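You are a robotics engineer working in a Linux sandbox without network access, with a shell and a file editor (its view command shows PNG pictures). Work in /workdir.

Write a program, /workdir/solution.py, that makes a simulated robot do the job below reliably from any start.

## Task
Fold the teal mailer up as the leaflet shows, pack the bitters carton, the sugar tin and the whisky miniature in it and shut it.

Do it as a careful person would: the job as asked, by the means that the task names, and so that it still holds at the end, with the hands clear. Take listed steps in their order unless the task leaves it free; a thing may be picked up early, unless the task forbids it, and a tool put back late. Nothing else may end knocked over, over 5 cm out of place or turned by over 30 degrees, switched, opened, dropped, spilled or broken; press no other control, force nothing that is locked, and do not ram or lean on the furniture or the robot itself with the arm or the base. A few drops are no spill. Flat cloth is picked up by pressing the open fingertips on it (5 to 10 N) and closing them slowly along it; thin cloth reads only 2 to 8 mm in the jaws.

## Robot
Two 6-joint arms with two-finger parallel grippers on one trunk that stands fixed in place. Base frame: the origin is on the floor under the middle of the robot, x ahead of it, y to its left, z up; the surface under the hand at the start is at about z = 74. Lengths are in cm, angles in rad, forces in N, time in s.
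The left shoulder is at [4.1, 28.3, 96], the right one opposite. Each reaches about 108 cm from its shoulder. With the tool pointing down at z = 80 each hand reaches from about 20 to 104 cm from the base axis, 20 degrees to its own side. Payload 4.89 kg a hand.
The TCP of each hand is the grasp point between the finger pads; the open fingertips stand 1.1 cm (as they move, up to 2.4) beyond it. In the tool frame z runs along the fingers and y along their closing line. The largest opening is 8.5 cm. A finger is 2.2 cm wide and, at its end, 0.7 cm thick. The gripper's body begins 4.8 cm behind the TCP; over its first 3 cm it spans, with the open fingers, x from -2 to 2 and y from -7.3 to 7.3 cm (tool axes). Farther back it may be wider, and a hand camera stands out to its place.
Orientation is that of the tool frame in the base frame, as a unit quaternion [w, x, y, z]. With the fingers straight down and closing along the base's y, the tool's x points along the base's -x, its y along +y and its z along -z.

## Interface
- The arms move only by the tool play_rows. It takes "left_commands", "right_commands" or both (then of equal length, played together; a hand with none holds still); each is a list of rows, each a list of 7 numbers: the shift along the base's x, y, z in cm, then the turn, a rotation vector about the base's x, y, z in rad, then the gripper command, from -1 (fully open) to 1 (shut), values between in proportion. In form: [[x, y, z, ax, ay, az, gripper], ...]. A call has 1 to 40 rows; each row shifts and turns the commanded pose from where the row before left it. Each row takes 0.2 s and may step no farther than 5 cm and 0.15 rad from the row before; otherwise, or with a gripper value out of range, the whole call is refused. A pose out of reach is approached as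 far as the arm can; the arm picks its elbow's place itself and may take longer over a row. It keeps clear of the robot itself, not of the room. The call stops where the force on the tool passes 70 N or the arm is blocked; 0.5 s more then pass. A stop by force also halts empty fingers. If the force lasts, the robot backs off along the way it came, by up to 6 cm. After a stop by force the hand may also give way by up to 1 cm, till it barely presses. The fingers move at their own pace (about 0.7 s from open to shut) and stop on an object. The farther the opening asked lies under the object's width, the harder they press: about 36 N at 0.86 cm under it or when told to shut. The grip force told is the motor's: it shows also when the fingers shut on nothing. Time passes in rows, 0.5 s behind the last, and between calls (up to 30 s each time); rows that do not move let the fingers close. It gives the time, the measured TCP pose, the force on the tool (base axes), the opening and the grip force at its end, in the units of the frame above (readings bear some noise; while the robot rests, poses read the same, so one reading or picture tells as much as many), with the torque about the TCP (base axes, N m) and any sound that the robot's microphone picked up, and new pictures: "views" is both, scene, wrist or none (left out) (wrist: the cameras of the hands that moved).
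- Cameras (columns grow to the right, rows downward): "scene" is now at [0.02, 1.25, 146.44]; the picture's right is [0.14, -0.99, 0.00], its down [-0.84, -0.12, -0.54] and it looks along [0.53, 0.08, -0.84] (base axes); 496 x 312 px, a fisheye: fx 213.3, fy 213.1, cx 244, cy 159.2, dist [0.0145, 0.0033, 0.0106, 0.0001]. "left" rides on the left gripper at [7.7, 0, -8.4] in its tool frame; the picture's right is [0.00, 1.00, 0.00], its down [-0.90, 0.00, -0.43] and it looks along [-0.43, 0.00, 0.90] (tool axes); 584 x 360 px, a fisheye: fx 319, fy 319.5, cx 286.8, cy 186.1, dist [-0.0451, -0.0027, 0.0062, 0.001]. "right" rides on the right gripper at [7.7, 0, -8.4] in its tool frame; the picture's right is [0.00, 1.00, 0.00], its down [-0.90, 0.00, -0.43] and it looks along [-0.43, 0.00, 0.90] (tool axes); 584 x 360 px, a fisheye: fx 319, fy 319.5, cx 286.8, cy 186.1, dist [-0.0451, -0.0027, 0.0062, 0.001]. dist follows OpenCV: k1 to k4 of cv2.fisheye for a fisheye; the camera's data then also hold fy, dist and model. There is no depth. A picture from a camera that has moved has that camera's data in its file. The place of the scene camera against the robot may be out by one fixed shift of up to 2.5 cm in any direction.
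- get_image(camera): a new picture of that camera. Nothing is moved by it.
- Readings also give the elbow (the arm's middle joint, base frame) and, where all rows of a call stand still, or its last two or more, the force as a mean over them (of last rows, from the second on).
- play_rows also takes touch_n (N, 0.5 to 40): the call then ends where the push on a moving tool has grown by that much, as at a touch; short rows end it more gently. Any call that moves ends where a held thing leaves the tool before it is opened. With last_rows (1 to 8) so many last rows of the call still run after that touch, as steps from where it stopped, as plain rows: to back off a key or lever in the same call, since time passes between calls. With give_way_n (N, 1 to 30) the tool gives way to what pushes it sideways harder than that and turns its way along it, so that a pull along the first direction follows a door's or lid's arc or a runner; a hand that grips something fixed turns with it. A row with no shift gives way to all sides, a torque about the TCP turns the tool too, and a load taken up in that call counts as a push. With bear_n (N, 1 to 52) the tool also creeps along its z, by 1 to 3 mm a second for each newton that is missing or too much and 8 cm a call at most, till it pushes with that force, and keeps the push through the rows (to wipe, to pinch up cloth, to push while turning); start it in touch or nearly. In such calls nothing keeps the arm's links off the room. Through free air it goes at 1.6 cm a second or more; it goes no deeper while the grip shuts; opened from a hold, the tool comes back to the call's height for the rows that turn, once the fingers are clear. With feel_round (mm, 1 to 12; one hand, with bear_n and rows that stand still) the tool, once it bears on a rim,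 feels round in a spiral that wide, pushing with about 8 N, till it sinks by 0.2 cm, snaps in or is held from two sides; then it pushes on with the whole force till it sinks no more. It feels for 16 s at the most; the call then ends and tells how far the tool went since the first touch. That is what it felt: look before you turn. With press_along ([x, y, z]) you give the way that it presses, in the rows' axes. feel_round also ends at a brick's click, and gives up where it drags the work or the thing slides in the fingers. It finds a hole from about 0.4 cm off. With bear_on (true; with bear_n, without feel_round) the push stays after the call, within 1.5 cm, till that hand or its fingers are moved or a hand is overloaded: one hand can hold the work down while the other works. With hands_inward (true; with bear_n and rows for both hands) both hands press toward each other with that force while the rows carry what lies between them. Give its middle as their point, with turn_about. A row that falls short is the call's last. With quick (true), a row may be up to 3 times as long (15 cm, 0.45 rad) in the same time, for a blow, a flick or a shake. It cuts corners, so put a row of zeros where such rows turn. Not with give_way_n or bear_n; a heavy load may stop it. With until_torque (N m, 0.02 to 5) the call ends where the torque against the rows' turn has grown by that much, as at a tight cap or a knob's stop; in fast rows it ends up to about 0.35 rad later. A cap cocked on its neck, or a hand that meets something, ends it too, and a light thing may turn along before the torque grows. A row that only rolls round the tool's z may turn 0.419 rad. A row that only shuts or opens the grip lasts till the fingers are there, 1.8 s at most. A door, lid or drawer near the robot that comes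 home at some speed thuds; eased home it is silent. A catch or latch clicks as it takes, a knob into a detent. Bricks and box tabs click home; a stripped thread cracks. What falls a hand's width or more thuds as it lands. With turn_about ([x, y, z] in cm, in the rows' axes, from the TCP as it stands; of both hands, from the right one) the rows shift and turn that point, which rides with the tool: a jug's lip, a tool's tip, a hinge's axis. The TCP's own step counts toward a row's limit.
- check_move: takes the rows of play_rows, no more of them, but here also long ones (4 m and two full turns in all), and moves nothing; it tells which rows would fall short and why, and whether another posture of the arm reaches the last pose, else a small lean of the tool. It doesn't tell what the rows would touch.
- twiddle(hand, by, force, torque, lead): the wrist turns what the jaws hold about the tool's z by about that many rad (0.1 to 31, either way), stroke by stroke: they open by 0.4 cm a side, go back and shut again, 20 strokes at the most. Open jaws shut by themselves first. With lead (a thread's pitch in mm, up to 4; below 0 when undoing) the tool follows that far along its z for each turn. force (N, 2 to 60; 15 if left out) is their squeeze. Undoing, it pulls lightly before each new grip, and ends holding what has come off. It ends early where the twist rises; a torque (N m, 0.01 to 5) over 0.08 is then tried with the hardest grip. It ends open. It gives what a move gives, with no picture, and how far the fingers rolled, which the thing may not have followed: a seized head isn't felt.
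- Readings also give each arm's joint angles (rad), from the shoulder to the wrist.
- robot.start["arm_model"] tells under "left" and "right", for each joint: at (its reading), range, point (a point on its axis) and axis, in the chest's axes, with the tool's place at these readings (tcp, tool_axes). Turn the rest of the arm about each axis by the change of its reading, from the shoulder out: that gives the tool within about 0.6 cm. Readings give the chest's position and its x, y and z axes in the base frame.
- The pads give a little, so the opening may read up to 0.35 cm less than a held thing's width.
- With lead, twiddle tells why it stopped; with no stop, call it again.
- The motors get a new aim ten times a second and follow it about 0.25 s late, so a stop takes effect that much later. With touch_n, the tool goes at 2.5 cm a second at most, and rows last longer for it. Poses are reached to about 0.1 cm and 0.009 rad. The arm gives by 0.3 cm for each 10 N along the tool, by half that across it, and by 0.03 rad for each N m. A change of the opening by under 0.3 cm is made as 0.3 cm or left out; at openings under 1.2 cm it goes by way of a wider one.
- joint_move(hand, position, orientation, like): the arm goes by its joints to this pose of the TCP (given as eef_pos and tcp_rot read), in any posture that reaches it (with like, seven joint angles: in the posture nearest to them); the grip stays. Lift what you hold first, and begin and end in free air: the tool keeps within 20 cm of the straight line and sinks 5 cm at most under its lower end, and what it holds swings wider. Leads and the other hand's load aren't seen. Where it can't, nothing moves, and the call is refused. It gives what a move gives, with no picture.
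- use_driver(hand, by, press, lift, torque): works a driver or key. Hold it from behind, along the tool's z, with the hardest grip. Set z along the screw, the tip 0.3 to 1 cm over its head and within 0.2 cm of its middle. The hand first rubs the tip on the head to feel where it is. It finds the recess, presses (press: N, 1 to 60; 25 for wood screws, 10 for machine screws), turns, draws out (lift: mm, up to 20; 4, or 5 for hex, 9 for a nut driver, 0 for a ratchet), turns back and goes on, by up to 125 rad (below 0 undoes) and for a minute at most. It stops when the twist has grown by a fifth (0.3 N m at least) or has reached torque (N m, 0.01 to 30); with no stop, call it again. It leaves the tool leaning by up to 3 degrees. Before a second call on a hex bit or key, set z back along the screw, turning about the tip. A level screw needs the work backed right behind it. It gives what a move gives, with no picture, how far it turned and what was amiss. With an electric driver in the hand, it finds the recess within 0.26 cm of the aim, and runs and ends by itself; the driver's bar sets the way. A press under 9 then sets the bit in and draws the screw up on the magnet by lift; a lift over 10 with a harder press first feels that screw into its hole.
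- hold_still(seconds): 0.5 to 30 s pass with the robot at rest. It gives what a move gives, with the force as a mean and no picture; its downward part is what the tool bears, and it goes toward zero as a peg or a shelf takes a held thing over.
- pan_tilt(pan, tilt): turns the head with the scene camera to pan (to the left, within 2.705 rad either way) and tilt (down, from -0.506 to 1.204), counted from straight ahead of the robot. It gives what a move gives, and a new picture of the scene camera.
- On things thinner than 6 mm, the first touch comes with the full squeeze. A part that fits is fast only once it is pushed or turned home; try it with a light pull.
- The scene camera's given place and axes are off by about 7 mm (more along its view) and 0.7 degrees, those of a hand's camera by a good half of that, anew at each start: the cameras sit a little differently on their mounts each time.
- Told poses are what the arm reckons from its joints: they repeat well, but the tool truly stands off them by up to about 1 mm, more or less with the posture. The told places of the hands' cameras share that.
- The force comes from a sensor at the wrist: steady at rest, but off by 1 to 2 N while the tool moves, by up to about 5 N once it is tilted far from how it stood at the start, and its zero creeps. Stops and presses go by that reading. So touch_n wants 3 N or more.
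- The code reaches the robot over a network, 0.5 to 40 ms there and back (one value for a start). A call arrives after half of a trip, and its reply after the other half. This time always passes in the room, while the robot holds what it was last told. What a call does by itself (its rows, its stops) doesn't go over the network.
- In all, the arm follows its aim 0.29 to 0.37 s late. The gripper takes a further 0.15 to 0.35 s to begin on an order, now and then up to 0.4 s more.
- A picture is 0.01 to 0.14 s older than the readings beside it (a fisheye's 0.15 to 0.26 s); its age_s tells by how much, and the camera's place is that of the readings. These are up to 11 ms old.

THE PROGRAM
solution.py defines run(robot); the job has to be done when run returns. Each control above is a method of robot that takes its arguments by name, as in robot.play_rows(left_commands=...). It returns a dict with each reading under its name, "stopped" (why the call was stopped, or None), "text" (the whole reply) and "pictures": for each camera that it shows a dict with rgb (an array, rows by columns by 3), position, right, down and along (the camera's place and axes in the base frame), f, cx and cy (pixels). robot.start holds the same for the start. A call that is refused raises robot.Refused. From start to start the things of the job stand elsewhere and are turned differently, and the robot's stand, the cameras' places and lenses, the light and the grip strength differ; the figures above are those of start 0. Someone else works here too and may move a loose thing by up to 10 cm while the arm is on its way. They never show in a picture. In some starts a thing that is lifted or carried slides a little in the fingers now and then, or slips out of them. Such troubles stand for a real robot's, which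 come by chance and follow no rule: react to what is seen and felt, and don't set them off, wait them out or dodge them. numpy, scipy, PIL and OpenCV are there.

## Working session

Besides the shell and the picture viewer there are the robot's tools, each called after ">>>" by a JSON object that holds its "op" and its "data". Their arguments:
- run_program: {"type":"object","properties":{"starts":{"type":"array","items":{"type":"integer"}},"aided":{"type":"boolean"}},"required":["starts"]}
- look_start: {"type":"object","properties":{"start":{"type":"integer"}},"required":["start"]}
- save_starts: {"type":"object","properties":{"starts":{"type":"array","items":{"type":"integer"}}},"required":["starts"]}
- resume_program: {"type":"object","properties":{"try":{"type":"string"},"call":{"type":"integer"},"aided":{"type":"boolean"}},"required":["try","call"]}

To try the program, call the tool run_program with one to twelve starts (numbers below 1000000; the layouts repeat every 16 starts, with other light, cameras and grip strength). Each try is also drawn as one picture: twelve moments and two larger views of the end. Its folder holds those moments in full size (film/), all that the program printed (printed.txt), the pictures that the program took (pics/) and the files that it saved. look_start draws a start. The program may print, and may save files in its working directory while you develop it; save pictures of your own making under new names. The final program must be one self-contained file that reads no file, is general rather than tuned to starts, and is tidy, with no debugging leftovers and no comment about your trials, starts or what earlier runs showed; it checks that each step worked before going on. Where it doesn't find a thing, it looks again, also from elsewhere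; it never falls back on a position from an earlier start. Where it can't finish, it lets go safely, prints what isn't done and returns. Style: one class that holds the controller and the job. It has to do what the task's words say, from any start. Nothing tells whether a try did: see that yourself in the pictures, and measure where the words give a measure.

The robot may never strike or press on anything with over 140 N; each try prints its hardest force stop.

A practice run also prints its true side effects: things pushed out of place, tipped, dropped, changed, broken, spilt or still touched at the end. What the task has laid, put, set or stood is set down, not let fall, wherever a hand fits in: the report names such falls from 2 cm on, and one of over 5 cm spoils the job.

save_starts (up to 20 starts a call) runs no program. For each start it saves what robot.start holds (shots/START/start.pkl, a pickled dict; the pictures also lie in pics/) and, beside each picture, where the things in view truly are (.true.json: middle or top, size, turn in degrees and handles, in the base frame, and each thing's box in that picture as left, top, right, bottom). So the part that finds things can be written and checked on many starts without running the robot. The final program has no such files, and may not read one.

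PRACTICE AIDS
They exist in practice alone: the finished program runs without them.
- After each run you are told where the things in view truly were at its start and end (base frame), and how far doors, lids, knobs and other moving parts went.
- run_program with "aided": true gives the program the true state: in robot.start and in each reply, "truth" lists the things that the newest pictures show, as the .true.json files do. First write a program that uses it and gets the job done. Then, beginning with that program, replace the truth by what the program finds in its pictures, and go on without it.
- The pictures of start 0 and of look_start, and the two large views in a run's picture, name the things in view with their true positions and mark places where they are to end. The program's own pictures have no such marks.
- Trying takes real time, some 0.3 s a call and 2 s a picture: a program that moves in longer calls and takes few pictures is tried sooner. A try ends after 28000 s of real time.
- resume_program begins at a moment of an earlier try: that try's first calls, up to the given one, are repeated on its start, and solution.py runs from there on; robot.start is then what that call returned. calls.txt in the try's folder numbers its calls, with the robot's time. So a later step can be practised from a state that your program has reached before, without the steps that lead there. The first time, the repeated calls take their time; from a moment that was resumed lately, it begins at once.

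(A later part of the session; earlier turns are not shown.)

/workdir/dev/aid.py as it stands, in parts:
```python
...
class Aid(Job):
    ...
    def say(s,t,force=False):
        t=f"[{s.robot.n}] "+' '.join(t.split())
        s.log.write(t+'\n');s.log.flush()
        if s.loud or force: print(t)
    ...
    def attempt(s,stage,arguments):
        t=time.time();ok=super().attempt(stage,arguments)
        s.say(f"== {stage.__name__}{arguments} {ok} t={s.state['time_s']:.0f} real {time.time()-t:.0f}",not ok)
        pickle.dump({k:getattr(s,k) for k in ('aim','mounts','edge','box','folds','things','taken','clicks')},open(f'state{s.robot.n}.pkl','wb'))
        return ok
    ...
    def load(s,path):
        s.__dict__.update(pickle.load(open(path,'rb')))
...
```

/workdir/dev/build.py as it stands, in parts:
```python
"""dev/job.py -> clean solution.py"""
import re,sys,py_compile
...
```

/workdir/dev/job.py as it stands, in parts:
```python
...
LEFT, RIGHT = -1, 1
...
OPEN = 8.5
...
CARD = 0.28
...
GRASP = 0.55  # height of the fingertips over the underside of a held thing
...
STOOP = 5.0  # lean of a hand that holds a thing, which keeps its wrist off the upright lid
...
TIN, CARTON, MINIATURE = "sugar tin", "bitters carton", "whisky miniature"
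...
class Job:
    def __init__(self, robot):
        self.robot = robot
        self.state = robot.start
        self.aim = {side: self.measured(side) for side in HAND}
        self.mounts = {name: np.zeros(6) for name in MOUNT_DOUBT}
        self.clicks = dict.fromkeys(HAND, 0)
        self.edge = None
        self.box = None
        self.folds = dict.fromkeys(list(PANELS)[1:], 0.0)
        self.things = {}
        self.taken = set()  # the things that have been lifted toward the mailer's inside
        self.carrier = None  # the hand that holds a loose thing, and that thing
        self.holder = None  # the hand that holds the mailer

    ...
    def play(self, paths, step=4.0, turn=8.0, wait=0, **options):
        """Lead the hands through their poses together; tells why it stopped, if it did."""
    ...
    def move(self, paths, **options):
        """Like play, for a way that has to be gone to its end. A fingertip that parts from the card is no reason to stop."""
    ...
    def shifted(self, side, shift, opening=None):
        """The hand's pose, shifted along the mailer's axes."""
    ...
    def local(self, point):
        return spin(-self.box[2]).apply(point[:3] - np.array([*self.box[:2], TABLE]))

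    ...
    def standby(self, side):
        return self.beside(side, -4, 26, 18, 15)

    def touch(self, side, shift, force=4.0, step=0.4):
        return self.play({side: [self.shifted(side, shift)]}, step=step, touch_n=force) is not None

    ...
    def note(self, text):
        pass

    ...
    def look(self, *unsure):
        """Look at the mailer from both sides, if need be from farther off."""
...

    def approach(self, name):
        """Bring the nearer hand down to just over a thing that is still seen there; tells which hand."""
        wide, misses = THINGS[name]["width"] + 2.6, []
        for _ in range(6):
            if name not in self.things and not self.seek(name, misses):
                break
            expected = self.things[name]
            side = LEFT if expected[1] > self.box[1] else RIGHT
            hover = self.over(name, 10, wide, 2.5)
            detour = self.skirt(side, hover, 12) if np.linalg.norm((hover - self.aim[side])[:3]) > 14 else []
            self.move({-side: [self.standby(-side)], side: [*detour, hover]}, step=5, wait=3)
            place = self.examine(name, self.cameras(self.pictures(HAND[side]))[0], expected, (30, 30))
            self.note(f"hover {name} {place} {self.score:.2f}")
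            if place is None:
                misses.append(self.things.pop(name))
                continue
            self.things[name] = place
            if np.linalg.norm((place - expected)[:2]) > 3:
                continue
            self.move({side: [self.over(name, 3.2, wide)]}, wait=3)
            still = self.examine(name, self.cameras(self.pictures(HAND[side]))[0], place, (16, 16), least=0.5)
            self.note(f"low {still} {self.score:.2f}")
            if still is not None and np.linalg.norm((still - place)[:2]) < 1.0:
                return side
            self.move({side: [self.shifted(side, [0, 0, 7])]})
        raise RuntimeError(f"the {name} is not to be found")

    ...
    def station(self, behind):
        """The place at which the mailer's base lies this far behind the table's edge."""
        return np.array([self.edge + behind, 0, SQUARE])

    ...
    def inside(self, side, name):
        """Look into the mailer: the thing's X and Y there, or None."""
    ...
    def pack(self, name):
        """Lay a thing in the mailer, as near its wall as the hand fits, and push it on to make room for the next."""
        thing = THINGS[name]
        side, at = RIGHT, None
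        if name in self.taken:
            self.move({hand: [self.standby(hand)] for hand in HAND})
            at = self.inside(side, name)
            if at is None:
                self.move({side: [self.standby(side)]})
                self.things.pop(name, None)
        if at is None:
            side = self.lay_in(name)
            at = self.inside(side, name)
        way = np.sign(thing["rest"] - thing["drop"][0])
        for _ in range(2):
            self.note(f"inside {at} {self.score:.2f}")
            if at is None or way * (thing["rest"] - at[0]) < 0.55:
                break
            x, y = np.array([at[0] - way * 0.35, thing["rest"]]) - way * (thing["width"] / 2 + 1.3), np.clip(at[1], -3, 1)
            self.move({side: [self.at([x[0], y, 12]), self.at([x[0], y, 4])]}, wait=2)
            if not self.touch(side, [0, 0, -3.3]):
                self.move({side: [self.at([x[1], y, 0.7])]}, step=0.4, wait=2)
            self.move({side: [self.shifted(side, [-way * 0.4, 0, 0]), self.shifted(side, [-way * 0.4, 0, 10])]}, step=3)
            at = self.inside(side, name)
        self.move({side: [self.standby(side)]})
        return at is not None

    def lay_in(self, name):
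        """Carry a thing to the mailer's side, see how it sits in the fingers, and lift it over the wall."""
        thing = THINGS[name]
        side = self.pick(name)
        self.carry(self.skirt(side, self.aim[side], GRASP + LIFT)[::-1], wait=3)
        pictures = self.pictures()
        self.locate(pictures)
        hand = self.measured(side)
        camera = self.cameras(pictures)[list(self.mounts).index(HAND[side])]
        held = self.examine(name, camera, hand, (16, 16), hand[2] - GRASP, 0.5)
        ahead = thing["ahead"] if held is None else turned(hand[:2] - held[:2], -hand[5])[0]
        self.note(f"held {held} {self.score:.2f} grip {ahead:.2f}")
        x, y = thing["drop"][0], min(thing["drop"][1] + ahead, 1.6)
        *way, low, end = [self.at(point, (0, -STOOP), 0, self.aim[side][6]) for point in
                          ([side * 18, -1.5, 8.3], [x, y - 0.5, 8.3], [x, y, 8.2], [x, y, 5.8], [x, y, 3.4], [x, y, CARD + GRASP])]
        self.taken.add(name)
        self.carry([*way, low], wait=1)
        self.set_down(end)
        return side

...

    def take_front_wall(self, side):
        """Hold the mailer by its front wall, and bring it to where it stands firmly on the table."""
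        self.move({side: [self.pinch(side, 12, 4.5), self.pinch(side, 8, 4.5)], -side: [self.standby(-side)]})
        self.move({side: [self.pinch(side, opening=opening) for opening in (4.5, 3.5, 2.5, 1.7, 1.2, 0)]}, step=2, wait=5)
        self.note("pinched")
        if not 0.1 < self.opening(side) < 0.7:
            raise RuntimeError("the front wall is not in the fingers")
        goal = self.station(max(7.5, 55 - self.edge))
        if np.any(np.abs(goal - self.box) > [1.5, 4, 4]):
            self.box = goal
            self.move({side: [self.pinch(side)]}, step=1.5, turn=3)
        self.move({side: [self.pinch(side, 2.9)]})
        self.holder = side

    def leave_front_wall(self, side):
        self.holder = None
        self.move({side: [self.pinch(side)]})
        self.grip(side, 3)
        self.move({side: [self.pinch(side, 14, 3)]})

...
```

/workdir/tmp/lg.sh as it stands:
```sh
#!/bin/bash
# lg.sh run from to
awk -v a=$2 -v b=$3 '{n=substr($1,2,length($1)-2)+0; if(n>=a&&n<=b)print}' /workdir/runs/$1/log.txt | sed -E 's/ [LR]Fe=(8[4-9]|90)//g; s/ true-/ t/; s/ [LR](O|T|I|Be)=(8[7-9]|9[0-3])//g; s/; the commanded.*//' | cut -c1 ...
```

View /workdir/runs/051_start25/film.png

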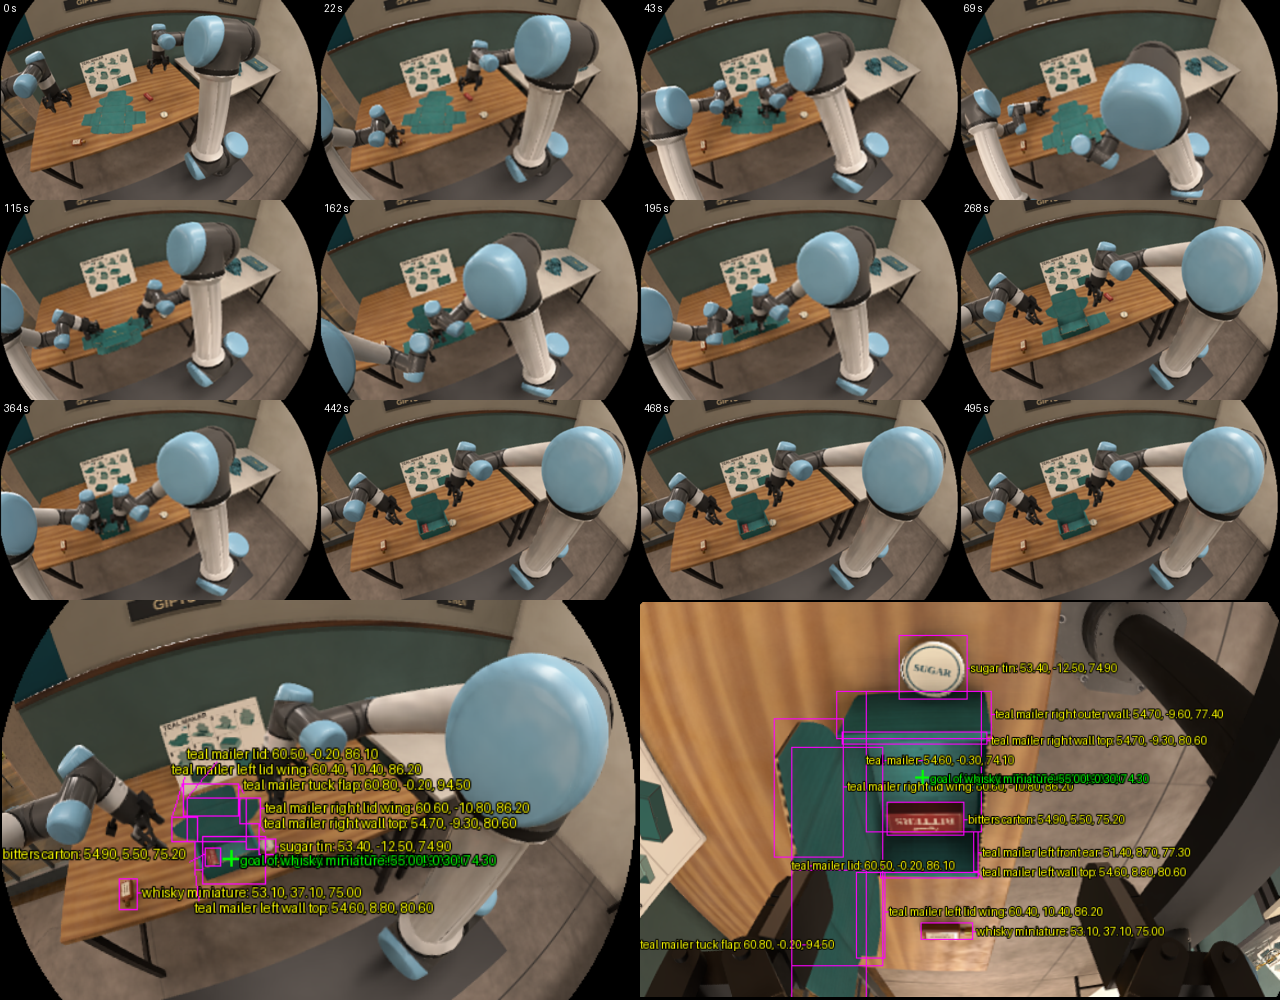

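```bash
cd /workdir; python - <<'E'
s=open('dev/job.py').read()
def rep(a,b,n=1):
    global s
    assert s.count(a)==n,(s.count(a),a)
    s=s.replace(a,b)
rep('''            side = LEFT if expected[1] > self.box[1] else RIGHT
            hover''','''            side = LEFT if expected[1] > self.box[1] else RIGHT
            self.draw_away(-side, expected)
            hover''')
rep('''    def approach(self, name):''','''    def draw_away(self, side, place):
        """Pull the folded mailer toward this hand's side if it leaves no room for the other hand at that place."""
        x, y, _ = self.local([*place[:2], 0])
        if self.folds["front"] == 90 and abs(x) < 19 and y < 17:
            self.take_front_wall(side, place[1] - side * 23)
            self.leave_front_wall(side)
            self.look()

    def approach(self, name):''')
rep('''    def take_front_wall(self, side):''','''    def take_front_wall(self, side, y=0.0):''')
rep('''        goal = self.station(max(7.5, 55 - self.edge))
''','''        goal = self.station(max(7.5, 55 - self.edge)) + [0, y, 0]
''')
rep('''[1.5, 4, 4]):''','''[1.5, 3, 4]):''')
a=s.index('        way = np.sign(thing["rest"]');b=s.index('    def lay_in(self')
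s=s[:a]+'''        if name == CARTON and at is not None:
            self.mirror = 1 if at[0] < 0 else -1
        rest = self.mirror * thing["rest"]
        way = np.sign(rest) * (name != MINIATURE)
        for gap in (0.35, 1.2):
            self.note(f"inside {at} {self.score:.2f}")
            if at is None or way * (rest - at[0]) < 0.55:
                break
            x, y = np.array([at[0] - way * gap, rest]) - way * (thing["width"] / 2 + 1.3), np.clip(at[1], -3, 1)
            self.move({side: [self.at([x[0], y, 12]), self.at([x[0], y, 7.5])]}, wait=2)
            if not self.touch(side, [0, 0, -6.8], step=0.5):
                self.move({side: [self.at([x[1], y, 0.7])]}, step=0.4, wait=2)
            self.move({side: [self.shifted(side, [-way * 0.4, 0, 0]), self.shifted(side, [-way * 0.4, 0, 10])]}, step=3)
            at = self.inside(side, name)
        self.move({side: [self.standby(side)]})
        return at is not None

'''+s[b:]
rep('''        x, y = thing["drop"][0], min(thing["drop"][1] + ahead, 1.6)
        *way, low, end = [self.at(point, (0, -STOOP), 0, self.aim[side][6]) for point in
                          ([side * 18, -1.5, 8.3], [x, y - 0.5, 8.3], [x, y, 8.2], [x, y, 5.8], [x, y, 3.4], [x, y, CARD + GRASP])]
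        self.taken.add(name)
        self.carry([*way, low], wait=1)
''','''        x, y = self.mirror * thing["drop"][0], min(thing["drop"][1] + ahead, 1.6)
        corners = [side * 18, ahead - 0.8, 8.3], [x, ahead - 0.3, 8.3], [x, y, 8.2], [x, y, 5.8], [x, y, 3.4], [x, y, CARD + GRASP]
        *way, end = [self.at(corner, (0, -STOOP), 0, self.aim[side][6]) for corner in corners]
        self.taken.add(name)
        self.carry(way, wait=1)
''')
rep('''        self.carrier = None  #''','''        self.mirror = 1  # -1 if the things lie in the mailer the other way round
        self.carrier = None  #''')
open('dev/job.py','w').write(s)
s=open('dev/aid.py').read()
s=s.replace("'things','taken','clicks'","'things','taken','mirror','clicks'")
s+='''
class Slip(Aid):
    """Drops things on purpose on their way over the wall, at these X, to practise the recovery."""
    drops={}
    def carry(s,path,step=3.0,wait=0):
        side,name=s.carrier
        if len(path)==5 and s.drops.get(name):
            X=s.drops[name].pop(0);a,b=path[:2];xa,xb=s.local(a)[0],s.local(b)[0]
            p=a+(b-a)*(X-xa)/(xb-xa);q=a+(b-a)*(X-side*2.5-xa)/(xb-xa);r=a+(b-a)*(X-side*5-xa)/(xb-xa);q[6]=r[6]=p[6]+2.5
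            s.play({side:[a,p,q,r]},step=3,wait=3);s.note('dropped')
            t=s.T[name];s.say(f"lies {s.local(np.array(t['centre']))} yaw {t['yaw']} tilt {t['tilt']}",True)
            s.aim[side][6]=OPEN;raise RuntimeError('dropped')
        return super().carry(path,step,wait)
'''
open('dev/aid.py','w').write(s)
E
grep "== fold_side_wall(-1" runs/049_*/log.txt | cut -c1-60
cat > solution.py <<'E'
import sys; sys.path.insert(0,'/workdir/dev')
from aid import *
def run(robot):
    j=Slip(robot); j.loud=False; j.tries=4; j.load(sorted(__import__('glob').glob('/workdir/runs/049_start9/state18*.pkl'))[0])
    j.drops={CARTON:[15,6],TIN:[15],MINIATURE:[-6]}
    j.run(8,14)
E
ls runs/049_start9/*.pkl
```

```text
runs/049_start11/log.txt:[197] == fold_side_wall(-1,) True t
runs/049_start14/log.txt:[200] == fold_side_wall(-1,) True t
runs/049_start15/log.txt:[187] == fold_side_wall(-1,) True t
runs/049_start7/log.txt:[179] == fold_side_wall(-1,) True t=
runs/049_start8/log.txt:[208] == fold_side_wall(-1,) True t=
runs/049_start9/log.txt:[189] == fold_side_wall(-1,) True t=
runs/049_start9/state111.pkl
runs/049_start9/state130.pkl
runs/049_start9/state16.pkl
runs/049_start9/state160.pkl
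runs/049_start9/state189.pkl
runs/049_start9/state214.pkl
runs/049_start9/state239.pkl
runs/049_start9/state258.pkl
runs/049_start9/state273.pkl
runs/049_start9/state288.pkl
runs/049_start9/state313.pkl
runs/049_start9/state32.pkl
runs/049_start9/state71.pkl
runs/049_start9/state91.pkl
```

>>> {"op": "resume_program", "data": {"try": "049_start9", "call": 189, "aided": true}}

```text
start 9: the program ran to its end; ended at 781 s after 226 calls; force stops 0; side effects: wj bitters was dropped, not set down; wj nip was dropped, not set down; bitters carton was let fall 7 cm into its place; whisky miniature was let fall 7 cm into its place; picture: runs/052_start9/film.png
truly, at the start (base frame, cm): teal mailer middle [63.2, -0.3, 74.1], turned -110.0 degrees; bitters carton middle [71.6, -30.6, 74.9], turned 12.0 degrees; teal mailer inside top [63.5, -0.5, 74.3], turned -110.0 degrees; sugar tin middle [50.7, -33.4, 74.9], turned 163.0 degrees; whisky miniature middle [52.6, 25.8, 75.0], turned -103.0 degrees; teal mailer left front ear middle [58.9, 13.5, 74.1], turned to -0.0 degrees (shut 90.0, open 0.0); teal mailer front wall middle [54.8, 2.7, 74.1], turned to 0.0 degrees (shut 90.0, open 0.0); teal mailer left outer wall middle [67.5, 11.5, 74.1], turned to -0.0 degrees (shut 90.0, open 0.0); teal mailer left wall top middle [68.8, 14.8, 74.1], turned to 0.0 degrees (shut 90.0, open 0.0); teal mailer left inner wall middle [70.0, 18.1, 74.1], turned to 0.0 degrees (shut 90.0, open 0.0); teal mailer right inner wall middle [56.3, -18.8, 74.1], turned to 0.0 degrees (shut 90.0, open 0.0); teal mailer left back ear middle [75.4, 7.4, 74.1], turned to 0.0 degrees (shut 90.0, open 0.0); teal mailer right wall top middle [57.5, -15.5, 74.1], turned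 to 0.0 degrees (shut 90.0, open 0.0); teal mailer right front ear middle [50.9, -8.1, 74.1], turned to -0.0 degrees (shut 90.0, open 0.0); teal mailer right outer wall middle [58.8, -12.1, 74.1], turned to -0.0 degrees (shut 90.0, open 0.0); teal mailer back wall middle [71.5, -3.4, 74.1], turned to -0.0 degrees (shut 90.0, open 0.0)
truly, at the end (base frame, cm): teal mailer left wall top middle [55.2, 9.1, 80.6], turned to 92.7 degrees (shut 90.0, open 0.0); teal mailer right wall top middle [55.1, -9.0, 80.6], turned to 92.2 degrees (shut 90.0, open 0.0); teal mailer left lid wing middle [55.3, 8.3, 78.1], turned to 89.1 degrees (shut 90.0, open 0.0); teal mailer right lid wing middle [55.2, -8.2, 78.1], turned to 89.5 degrees (shut 90.0, open 0.0); teal mailer left outer wall middle [55.2, 9.4, 77.4], turned to 89.6 degrees (shut 90.0, open 0.0); teal mailer right outer wall middle [55.1, -9.3, 77.4], turned to 89.6 degrees (shut 90.0, open 0.0); teal mailer left inner wall middle [55.2, 8.7, 77.4], turned to 86.7 degrees (shut 90.0, open 0.0); teal mailer right inner wall middle [55.1, -8.6, 77.4], turned to 87.2 degrees (shut 90.0, open 0.0); teal mailer lid middle [55.2, 0.1, 80.5], turned to 90.3 degrees (shut 90.0, open 0.0); teal mailer front wall middle [49.5, 0.1, 77.4], turned to 89.3 degrees (shut 90.0, open 0.0); teal mailer back wall middle [60.8, 0.0, 77.4], turned to 91.0 degrees (shut 90.0, open 0.0)
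truly, parts that move: teal mailer left front ear turns from 90 (shut) to 0 (open) degrees: -0 at the start, -21.7 to 153 on the way, 89.5 at the end; teal mailer front wall turns from 90 (shut) to 0 (open) degrees: 0 at the start, -3.7 to 144.3 on the way, 89.3 at the end; teal mailer left outer wall turns from 90 (shut) to 0 (open) degrees: -0 at the start, -0 to 90.4 on the way, 89.6 at the end; teal mailer left wall top turns from 90 (shut) to 0 (open) degrees: 0 at the start, -0.6 to 99.4 on the way, 92.7 at the end; teal mailer left inner wall turns from 90 (shut) to 0 (open) degrees: 0 at the start, 0 to 106.3 on the way, 86.7 at the end; teal mailer right inner wall turns from 90 (shut) to 0 (open) degrees: 0 at the start, 0 to 109.4 on the way, 87.2 at the end; teal mailer left back ear turns from 90 (shut) to 0 (open) degrees: 0 at the start, -32.8 to 148.8 on the way, 89.5 at the end; teal mailer right wall top turns from 90 (shut) to 0 (open) degrees: 0 at the start, -0.8 to 99.1 on the way, 92.2 at the end
[13] lies [12.72 -0.47 0.9 ] yaw -3.0 tilt 0
Letting go: dropped
[21] == pack('bitters carton',) False t=429 real 40
[53] lies [ 3.41 -0.21 1.2 ] yaw 0.0 tilt 0
Letting go: dropped
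[61] == pack('bitters carton',) False t=487 real 106
[84] lies [12.25 -0.92 0.9 ] yaw -178.0 tilt 0
Letting go: dropped
[92] == pack('sugar tin',) False t=534 real 48
[160] lies [0.13 0.22 1.3 ] yaw -158.0 tilt 0
Letting go: dropped
[168] == pack('whisky miniature',) False t=648 real 74
[226] END whi@[0.1 0.2 1.3] bit@[ 5.9 -0.1 1.2] sug@[-4.9 -1.9 1.2]
```

```bash
cd /workdir
tmp/lg.sh 052_start9 14 175 | sed -E 's/ [LR](T|I)=[0-9]+//g; s/ F=90//; s/ B=89//' | grep -v "low \|down:" | cut -c1-150
cat > solution.py <<'E'
import sys; sys.path.insert(0,'/workdir/dev')
from aid import *
def run(robot):
    j=Slip(robot); j.loud=False; j.tries=3; j.load('/workdir/runs/049_start9/state189.pkl')
    j.drops={CARTON:[12.8],TIN:[12.5],MINIATURE:[-12.3]}
    for k in (8,9,10): j.run(k,k+1)
E
```

```text
[21] seen True 0.71 [ 54.79 0.27 -89.54] | t[ 0. 0.1 -0.5]
[21] == pack('bitters carton',) False t=429 real 40
[31] pinched: l[-2.97 -5.64 3.19]F[-0. 0. 0.]w0.3 t[ 0. 0.1 -0.5]
[40] seen True 0.79 [ 55. 10.58 -90.07] | t[-0. 0.2 0.1]
[42] hover bitters carton [ 54.48 -12.48 -3. ] 0.99: r[23.02 1.67 10. ]F[-0. 2. -0.]w6.0 t[-0. 0.2 0.1]
[52] seen True 0.81 [ 55.15 10.61 -90.7 ] B:86 Lid:5 | t[-0.2 0.2 0.7]
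[52] held [ 53.35 -13.41 0. ] 0.90 grip 0.17: r[24.11 -1.34 3.21]F[ 0. 0. -1.]w3.4
[53] dropped: r[ 1.03 -0.24 8.3 ]F[ 1. 1. -1.]w5.2 t[-0.2 0.2 0.7] bit@[ 3.4 -0.2 1.2]/1
[53] lies [ 3.41 -0.21 1.2 ] yaw 0.0 tilt 0
[61] seen True 0.80 [ 55. 10.6 -90.14] | t[-0. 0.2 0.1] bit@[ 3.4 -0.1 1.2]/0
[61] == pack('bitters carton',) False t=487 real 106
[64] inside [3.33 0.01] 0.99: r[ 0.02 0.85 12.9 ]F[ 0. 1. -1.]w8.3 t[-0. 0.2 0.1] bit@[ 3.4 -0.1 1.2]/0
[70] inside [5.67 0.01] 0.95: r[ 0.05 0.82 12.97]F[ 0. 1. -1.]w8.5 t[-0. 0.2 0.1] bit@[ 5.9 -0.2 1.2]/-1
[71] == pack('bitters carton',) True t=507 real 29
[73] hover sugar tin [ 50.7 -33.35 0. ] 1.01: r[44.25 -1.44 10. ]F[-0. 1. -1.]w7.8 t[-0. 0.2 0.1] bit@[ 5.9 -0.2 1.2]/-1
[83] seen True 0.78 [ 55.18 10.64 -90.74] B:86 Lid:5 | t[-0.2 0.2 0.7] bit@[ 5.9 -0.3 1.2]/-0
[83] held [ 53.5 -13.39 0. ] 0.85 grip 0.00: r[24.13 -1.37 3.22]F[ 0. 1. -1.]w5.2
[84] dropped: r[10.07 -0.5 8.24]F[-0. 1. -1.]w7.0 t[-0.2 0.2 0.7] bit@[ 5.8 -0.3 1.2]/-0
[84] lies [12.25 -0.92 0.9 ] yaw -178.0 tilt 0
[92] seen True 0.74 [ 55.01 10.62 -90.15] | t[-0. 0.2 0.1] bit@[ 5.8 -0.2 1.2]/-1
[92] == pack('sugar tin',) False t=534 real 48
[102] pinched: l[-2.98 -5.69 3.21]F[ 0. 0. -0.]w0.3 t[-0. 0.2 0.1] B=90 bit@[ 5.9 -0.2 1.2]/-1
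[111] seen True 0.75 [ 54.9 20.94 -89.95] | t[ 0.1 0.2 -0. ] B=90 bit@[ 5.9 -0.1 1.2]/-1
[113] hover sugar tin [53.98 -1.75 0. ] 1.02: r[20.38 -0.66 10.1 ]F[-0. 1. -1.]w7.9 t[ 0.1 0.2 -0. ] B=90 bit@[ 5.9 -0.1 1.2]/-1
[123] seen True 0.80 [ 55.11 20.94 -90.61] B:86 Lid:5 | t[-0.1 0.2 0.6] B=90 bit@[ 5.9 -0.2 1.2]/-0
[123] held [53.48 -3.03 0. ] 0.84 grip -0.08: r[24.06 -1.45 3.22]F[-0. 1. -1.]w5.1
[129] inside [-1.9 -2.18] 0.99: r[ 0.03 0.74 13.01]F[ 0. 0. -1.]w8.5 t[-0.1 0.2 0.6] B=90 bit@[ 5.9 -0.2 1.2]/-0 sug@[-1.9 -2.2 1.2]/-79
[135] inside [-4.81 -2.22] 0.95: r[ 0. 0.71 12.95]F[-1. 0. -2.]w8.5 t[-0.1 0.2 0.6] B=90 bit@[ 5.9 -0.2 1.2]/-0 sug@[-4.9 -2.4 1.2]/-79
[136] == pack('sugar tin',) True t=602 real 117
[138] pinched: r[ 2.99 -5.71 3.13]F[ 0. 0. -0.]w0.3 t[-0.1 0.1 -0.4] B=90 bit@[ 6. -0.3 1.2]/-1 sug@[-4.8 -2.3 1.2]/-80
[147] seen True 0.76 [ 54.91 13.93 -90.21] | t[-0. 0.2 0.2] B=90 bit@[ 5.9 -0.2 1.2]/-2 sug@[-5. -2.1 1.2]/-81
[149] hover whisky miniature [ 53.08 36.91 179. ] 1.02: l[-23.06 1.35 10.02]F[-0. -0. 1.]w7.0 t[-0. 0.2 0.2] bit@[ 5.9 -0.2 1.2]/-2 sug@[-5. -2.1 1.2]
[159] seen True 0.79 [ 54.98 13.93 -89.99] | t[-0.1 0.2 -0. ] B=90 bit@[ 5.9 -0.3 1.2]/-2 sug@[-5. -2.2 1.2]/-81
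[159] held [ 52.51 37.77 180. ] 0.88 grip 0.84: l[-24.01 -1.63 3.2 ]F[-0. 0. -0.]w4.4
[160] dropped: l[-1. 0.41 8.28]F[-1. -1. 0.]w6.2 t[ 0.1 0.2 -1. ] B=90 whi@[0.1 0.2 1.3]/22 bit@[ 5.9 -0.2 1.2]/-2 sug@[-5. -1.9 1.2]/-81
[160] lies [0.13 0.22 1.3 ] yaw -158.0 tilt 0
[168] seen True 0.79 [ 55.08 13.92 -90.74] | t[ 0. 0.2 -0.3] B=90 whi@[0.1 0.1 1.3]/23 bit@[ 5.9 -0.2 1.2]/-1 sug@[-5. -2. 1.2]/-80
[168] == pack('whisky miniature',) False t=648 real 74
[171] inside [0.16 0.25] 0.94: r[ 0.01 0.84 13.01]F[ 0. 0. -2.]w8.5 t[ 0. 0.2 -0.3] B=90 whi@[0.1 0.1 1.3]/23 bit@[ 5.9 -0.2 1.2]/-1 sug@[-5. -2. 1.2]
[172] == pack('whisky miniature',) True t=657 real 10
[174] pinched: r[ 3.04 -5.56 3.19]F[ 0. 0. -2.]w0.3 t[ 0. 0.2 -0.3] B=90 whi@[0.1 0.1 1.4]/23 bit@[ 5.9 -0.1 1.2]/-1 sug@[-5. -1.9 1.2]/-80
```

>>> {"op": "resume_program", "data": {"try": "049_start9", "call": 189, "aided": true}}

```text
start 9: the program ran to its end; ended at 793 s after 313 calls; force stops 0; side effects: wj bitters was dropped, not set down; wj nip was dropped, not set down; bitters carton was let fall 6 cm into its place; sugar tin was let fall 4 cm into its place; whisky miniature was let fall 6 cm into its place; picture: runs/053_start9/film.png
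truly, at the start (base frame, cm): teal mailer middle [63.2, -0.3, 74.1], turned -110.0 degrees; bitters carton middle [71.6, -30.6, 74.9], turned 12.0 degrees; teal mailer inside top [63.5, -0.5, 74.3], turned -110.0 degrees; sugar tin middle [50.7, -33.4, 74.9], turned 163.0 degrees; whisky miniature middle [52.6, 25.8, 75.0], turned -103.0 degrees; teal mailer left front ear middle [58.9, 13.5, 74.1], turned to -0.0 degrees (shut 90.0, open 0.0); teal mailer front wall middle [54.8, 2.7, 74.1], turned to 0.0 degrees (shut 90.0, open 0.0); teal mailer left outer wall middle [67.5, 11.5, 74.1], turned to -0.0 degrees (shut 90.0, open 0.0); teal mailer left wall top middle [68.8, 14.8, 74.1], turned to 0.0 degrees (shut 90.0, open 0.0); teal mailer left inner wall middle [70.0, 18.1, 74.1], turned to 0.0 degrees (shut 90.0, open 0.0); teal mailer right inner wall middle [56.3, -18.8, 74.1], turned to 0.0 degrees (shut 90.0, open 0.0); teal mailer left back ear middle [75.4, 7.4, 74.1], turned to 0.0 degrees (shut 90.0, open 0.0); teal mailer right wall top middle [57.5, -15.5, 74.1], turned to 0.0 degrees (shut 90.0, open 0.0); teal mailer right front ear middle [50.9, -8.1, 74.1], turned to -0.0 degrees (shut 90.0, open 0.0); teal mailer right outer wall middle [58.8, -12.1, 74.1], turned to -0.0 degrees (shut 90.0, open 0.0); teal mailer back wall middle [71.5, -3.4, 74.1], turned to -0.0 degrees (shut 90.0, open 0.0)
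truly, at the end (base frame, cm): teal mailer middle [54.9, 16.5, 74.1], turned -90.0 degrees; bitters carton middle [54.8, -6.2, 74.9], turned -1.0 degrees; teal mailer inside top [55.3, 16.5, 74.3], turned -90.0 degrees; sugar tin middle [54.6, -6.2, 76.7], turned -168.0 degrees; whisky miniature middle [59.3, 34.3, 75.0], turned 169.0 degrees; teal mailer left lid wing middle [60.7, 27.1, 86.2], turned to 0.9 degrees (shut 90.0, open 0.0); teal mailer right lid wing middle [60.8, 5.9, 86.2], turned to 0.1 degrees (shut 90.0, open 0.0); teal mailer tuck flap middle [60.9, 16.5, 94.5], turned to 0.5 degrees (shut 90.0, open 0.0); teal mailer left wall top middle [54.9, 25.5, 80.6], turned to 92.9 degrees (shut 90.0, open 0.0); teal mailer right wall top middle [54.9, 7.5, 80.6], turned to 92.8 degrees (shut 90.0, open 0.0); teal mailer lid middle [60.8, 16.5, 86.1], turned to -0.7 degrees (shut 90.0, open 0.0); teal mailer right outer wall middle [54.9, 7.1, 77.4], turned to 89.6 degrees (shut 90.0, open 0.0); teal mailer left outer wall middle [54.9, 25.9, 77.4], turned to 89.6 degrees (shut 90.0, open 0.0); teal mailer right front ear middle [51.8, 7.5, 77.3], turned to 89.5 degrees (shut 90.0, open 0.0); teal mailer left front ear middle [51.8, 25.5, 77.3], turned to 89.5 degrees (shut 90.0, open 0.0); teal mailer left inner wall middle [54.9, 25.1, 77.4], turned to 86.4 degrees (shut 90.0, open 0.0)
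truly, parts that move: teal mailer left front ear turns from 90 (shut) to 0 (open) degrees: -0 at the start, -0 to 89.5 on the way, 89.5 at the end; teal mailer front wall turns from 90 (shut) to 0 (open) degrees: 0 at the start, 0 to 90 on the way, 90 at the end; teal mailer left outer wall turns from 90 (shut) to 0 (open) degrees: -0 at the start, -0 to 89.6 on the way, 89.6 at the end; teal mailer left wall top turns from 90 (shut) to 0 (open) degrees: 0 at the start, 0 to 93.1 on the way, 92.9 at the end; teal mailer left inner wall turns from 90 (shut) to 0 (open) degrees: 0 at the start, 0 to 86.4 on the way, 86.4 at the end; teal mailer right inner wall turns from 90 (shut) to 0 (open) degrees: 0 at the start, 0 to 86.5 on the way, 86.5 at the end; teal mailer left back ear turns from 90 (shut) to 0 (open) degrees: 0 at the start, 0 to 89.5 on the way, 89.5 at the end; teal mailer right wall top turns from 90 (shut) to 0 (open) degrees: 0 at the start, 0 to 92.9 on the way, 92.8 at the end
[13] lies [11.31 -0.46 1.7 ] yaw 3.0 tilt 90
Letting go: dropped
[21] == pack('bitters carton',) False t=429 real 42
Letting go: the bitters carton is not to be found
[74] == pack('bitters carton',) False t=491 real 119
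Letting go: the bitters carton is not to be found
[116] == pack('bitters carton',) False t=534 real 76
[129] lies [18.37 -0.47 2.7 ] yaw -168.0 tilt 180
Letting go: dropped
[137] == pack('sugar tin',) False t=563 real 45
[169] ! right hand out of reach, approached as far as the arm can: row 16 (row 16: joint 3 at its end (1 is at the shoulder); short by 3.2
[175] ! right hand out of reach, approached as far as the arm can: row 16 (row 16: joint 3 at its end (1 is at the shoulder); short by 3.4
[187] ! right hand out of reach, approached as far as the arm can: row 16 (row 16: joint 3 at its end (1 is at the shoulder); short by 1.9
Letting go: the sugar tin is not to be found
[196] == pack('sugar tin',) False t=646 real 137
[217] ! right hand out of reach, approached as far as the arm can: row 16 (row 16: joint 3 at its end (1 is at the shoulder); short by 3.4
[223] ! right hand out of reach, approached as far as the arm can: row 16 (row 16: joint 3 at its end (1 is at the shoulder); short by 3.7
[229] ! right hand out of reach, approached as far as the arm can: row 16 (row 16: joint 3 at its end (1 is at the shoulder); short by 2.0
Letting go: the sugar tin is not to be found
[240] ! right hand out of reach, approached as far as the arm can: row 7 (row 7: joint 3 at its end (1 is at the shoulder); short by 1.8 c
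[244] == pack('sugar tin',) False t=712 real 104
[257] lies [-17.69 4.36 1. ] yaw 169.0 tilt 180
Letting go: dropped
[265] == pack('whisky miniature',) False t=740 real 52
Letting go: the whisky miniature is not to be found
[289] == pack('whisky miniature',) False t=767 real 41
Letting go: the whisky miniature is not to be found
[313] == pack('whisky miniature',) False t=793 real 50
```

```bash
cd /workdir; tmp/lg.sh 053_start9 0 320 | grep -E "hover|inside" | sed -E 's/: [lr]\[.*//' | tr '\n' ';' | cut -c1-1800; echo; ls runs/053_start9/pics | grep png | tr '\n' ' ' | sed 's/.png//g; s/_right/r/g; s/_left/l/g; s/_scene/s/g' | cut -c1-1500; cat tmp/mont.py
```

```text
[2] hover bitters carton [ 71.6 -30.63 12. ] 1.02;[42] hover bitters carton None 0.67;[48] hover bitters carton None 0.69;[54] hover bitters carton None 0.64;[84] hover bitters carton None 0.67;[90] hover bitters carton None 0.64;[96] hover bitters carton None 0.69;[118] hover sugar tin [ 50.7 -33.43 0. ] 1.01;[158] hover sugar tin None 0.63;[164] hover sugar tin None 0.57;[170] hover sugar tin None 0.60;[176] hover sugar tin None 0.46;[182] hover sugar tin None 0.52;[188] hover sugar tin None 0.67;[206] hover sugar tin None 0.60;[212] hover sugar tin None 0.58;[218] hover sugar tin None 0.58;[224] hover sugar tin None 0.45;[230] hover sugar tin None 0.68;[236] hover sugar tin None 0.46;[246] hover whisky miniature [ 53.08 36.92 179. ] 1.03;

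227s 229r 231r 237l 238r 239s 246l 247r 248s 251r 254l 255r 256s 265l 266r 267s 269r 271l 272r 273s 275r 277l 278r 279s 281r 283l 284r 285s 287l 288r 289s 291l 292r 293s 299l 300r 301s 304r 307l 308r 309s 311r 313l 314r 315s 317r 319l 320r 321s 323r 325l 326r 327s 329l 330r 331s 333l 334r 335s 341l 342r 343s 345r 347r 353l 354r 355s 362l 363r 364s 367r 370l 371r 372s 381l 382r 383s 385r 387l 388r 389s 391r 393l 394r 395s 397r 399l 400r 401s 403r 405l 406r 407s 409r 411l 412r 413s 415r 421l 422r 423s 426r 429l 430r 431s 433r 435l 436r 437s 439r 441l 442r 443s 445r 447l 448r 449s 451r 453l 454r 455s 457r 459l 460r 461s 463r 469l 470r 471s 473l 475l 481l 482r 483s 490l 491r 492s 495r 498l 499r 500s 502l 503r 504s 506l 507r 508s 514l 515r 516s 519r 522l 523r 524s 526l 527r 528s 530l 531r 532s 538l 539r 540s 
import sys,cv2,numpy as np,os
# usage: mont.py out cols scale files...
out=sys.argv[1];cols=int(sys.argv[2]);sc=float(sys.argv[3]);fs=sys.argv[4:]
ims=[]
for f in fs:
    im=cv2.imread(f)
    im=cv2.resize(im,None,fx=sc,fy=sc,interpolation=cv2.INTER_CUBIC if sc>1 else cv2.INTER_AREA)
    cv2.putText(im,os.path.basename(f)[:-4],(4,14),0,0.5,(0,255,255),1)
    ims.append(im)
H=max(i.shape[0] for i in ims);W=max(i.shape[1] for i in ims)
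rows=(len(ims)+cols-1)//cols
M=np.zeros((rows*H,cols*W,3),np.uint8)
for k,im in enumerate(ims):
    r,c=divmod(k,cols);M[r*H:r*H+im.shape[0],c*W:c*W+im.shape[1]]=im
cv2.imwrite(out,M)
```

View /workdir/runs/053_start9/film.png

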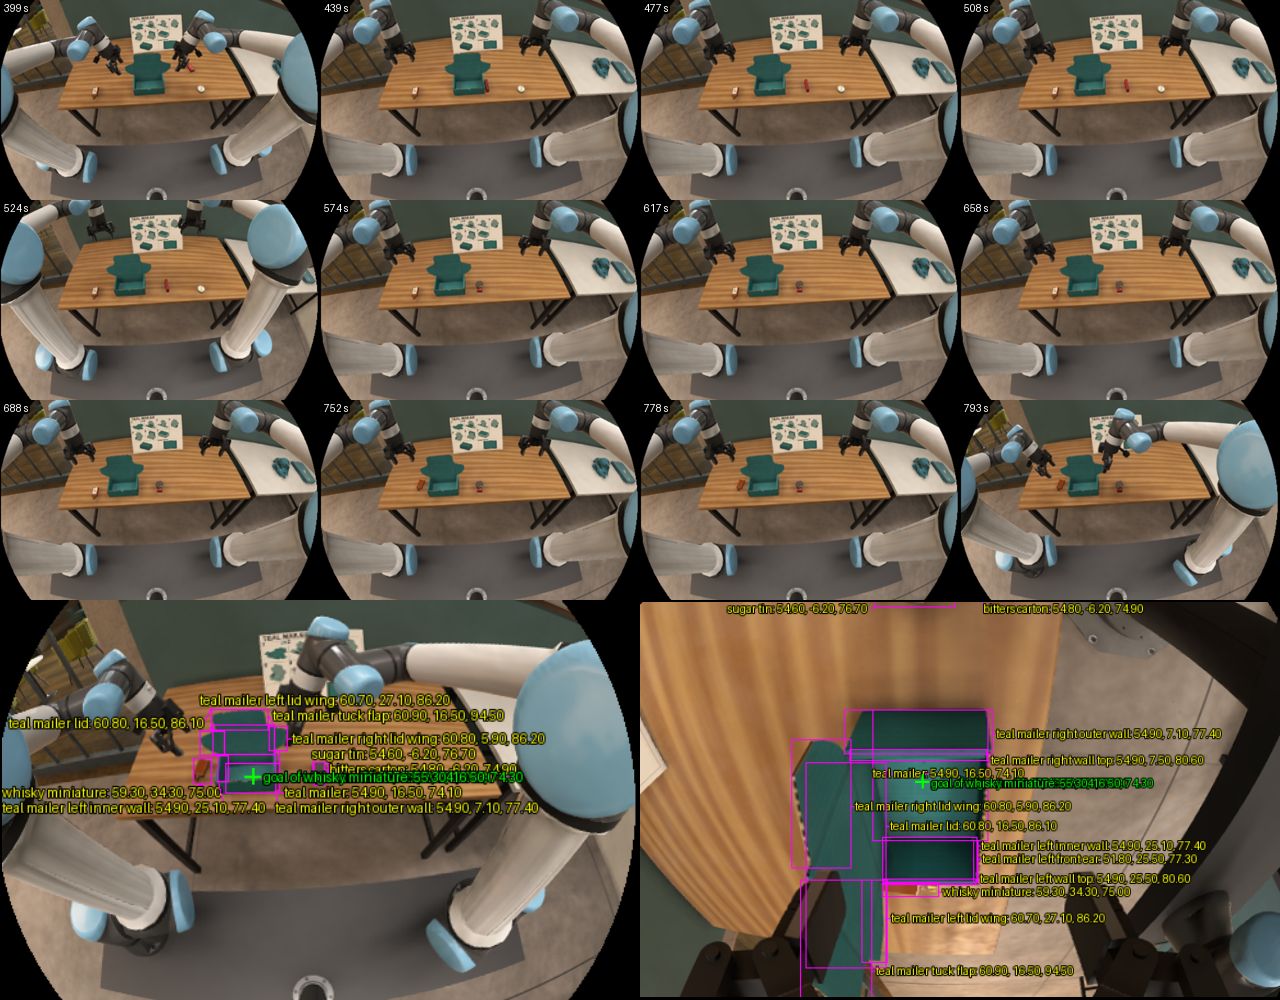

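```bash
cd /workdir/runs/053_start9/pics; python /workdir/tmp/mont.py /workdir/tmp/m.png 2 1 269_right.png 385_right.png 504_scene.png 502_left.png 506_left.png 522_left.png; cd /workdir; tmp/lg.sh 053_start9 150 200 | grep hover | sed -E 's/F\[.*//'
```

```text
[158] hover sugar tin None 0.63: r[22.98 3.87 10. ]
[164] hover sugar tin None 0.57: r[44.01 42.35 10.07]
[170] hover sugar tin None 0.60: r[24.45 38.28 11.99]
[176] hover sugar tin None 0.46: r[23.92 38.02 11.94]
[182] hover sugar tin None 0.52: r[40.81 41.89 10.13]
[188] hover sugar tin None 0.67: r[27.89 39.57 12.02]
```

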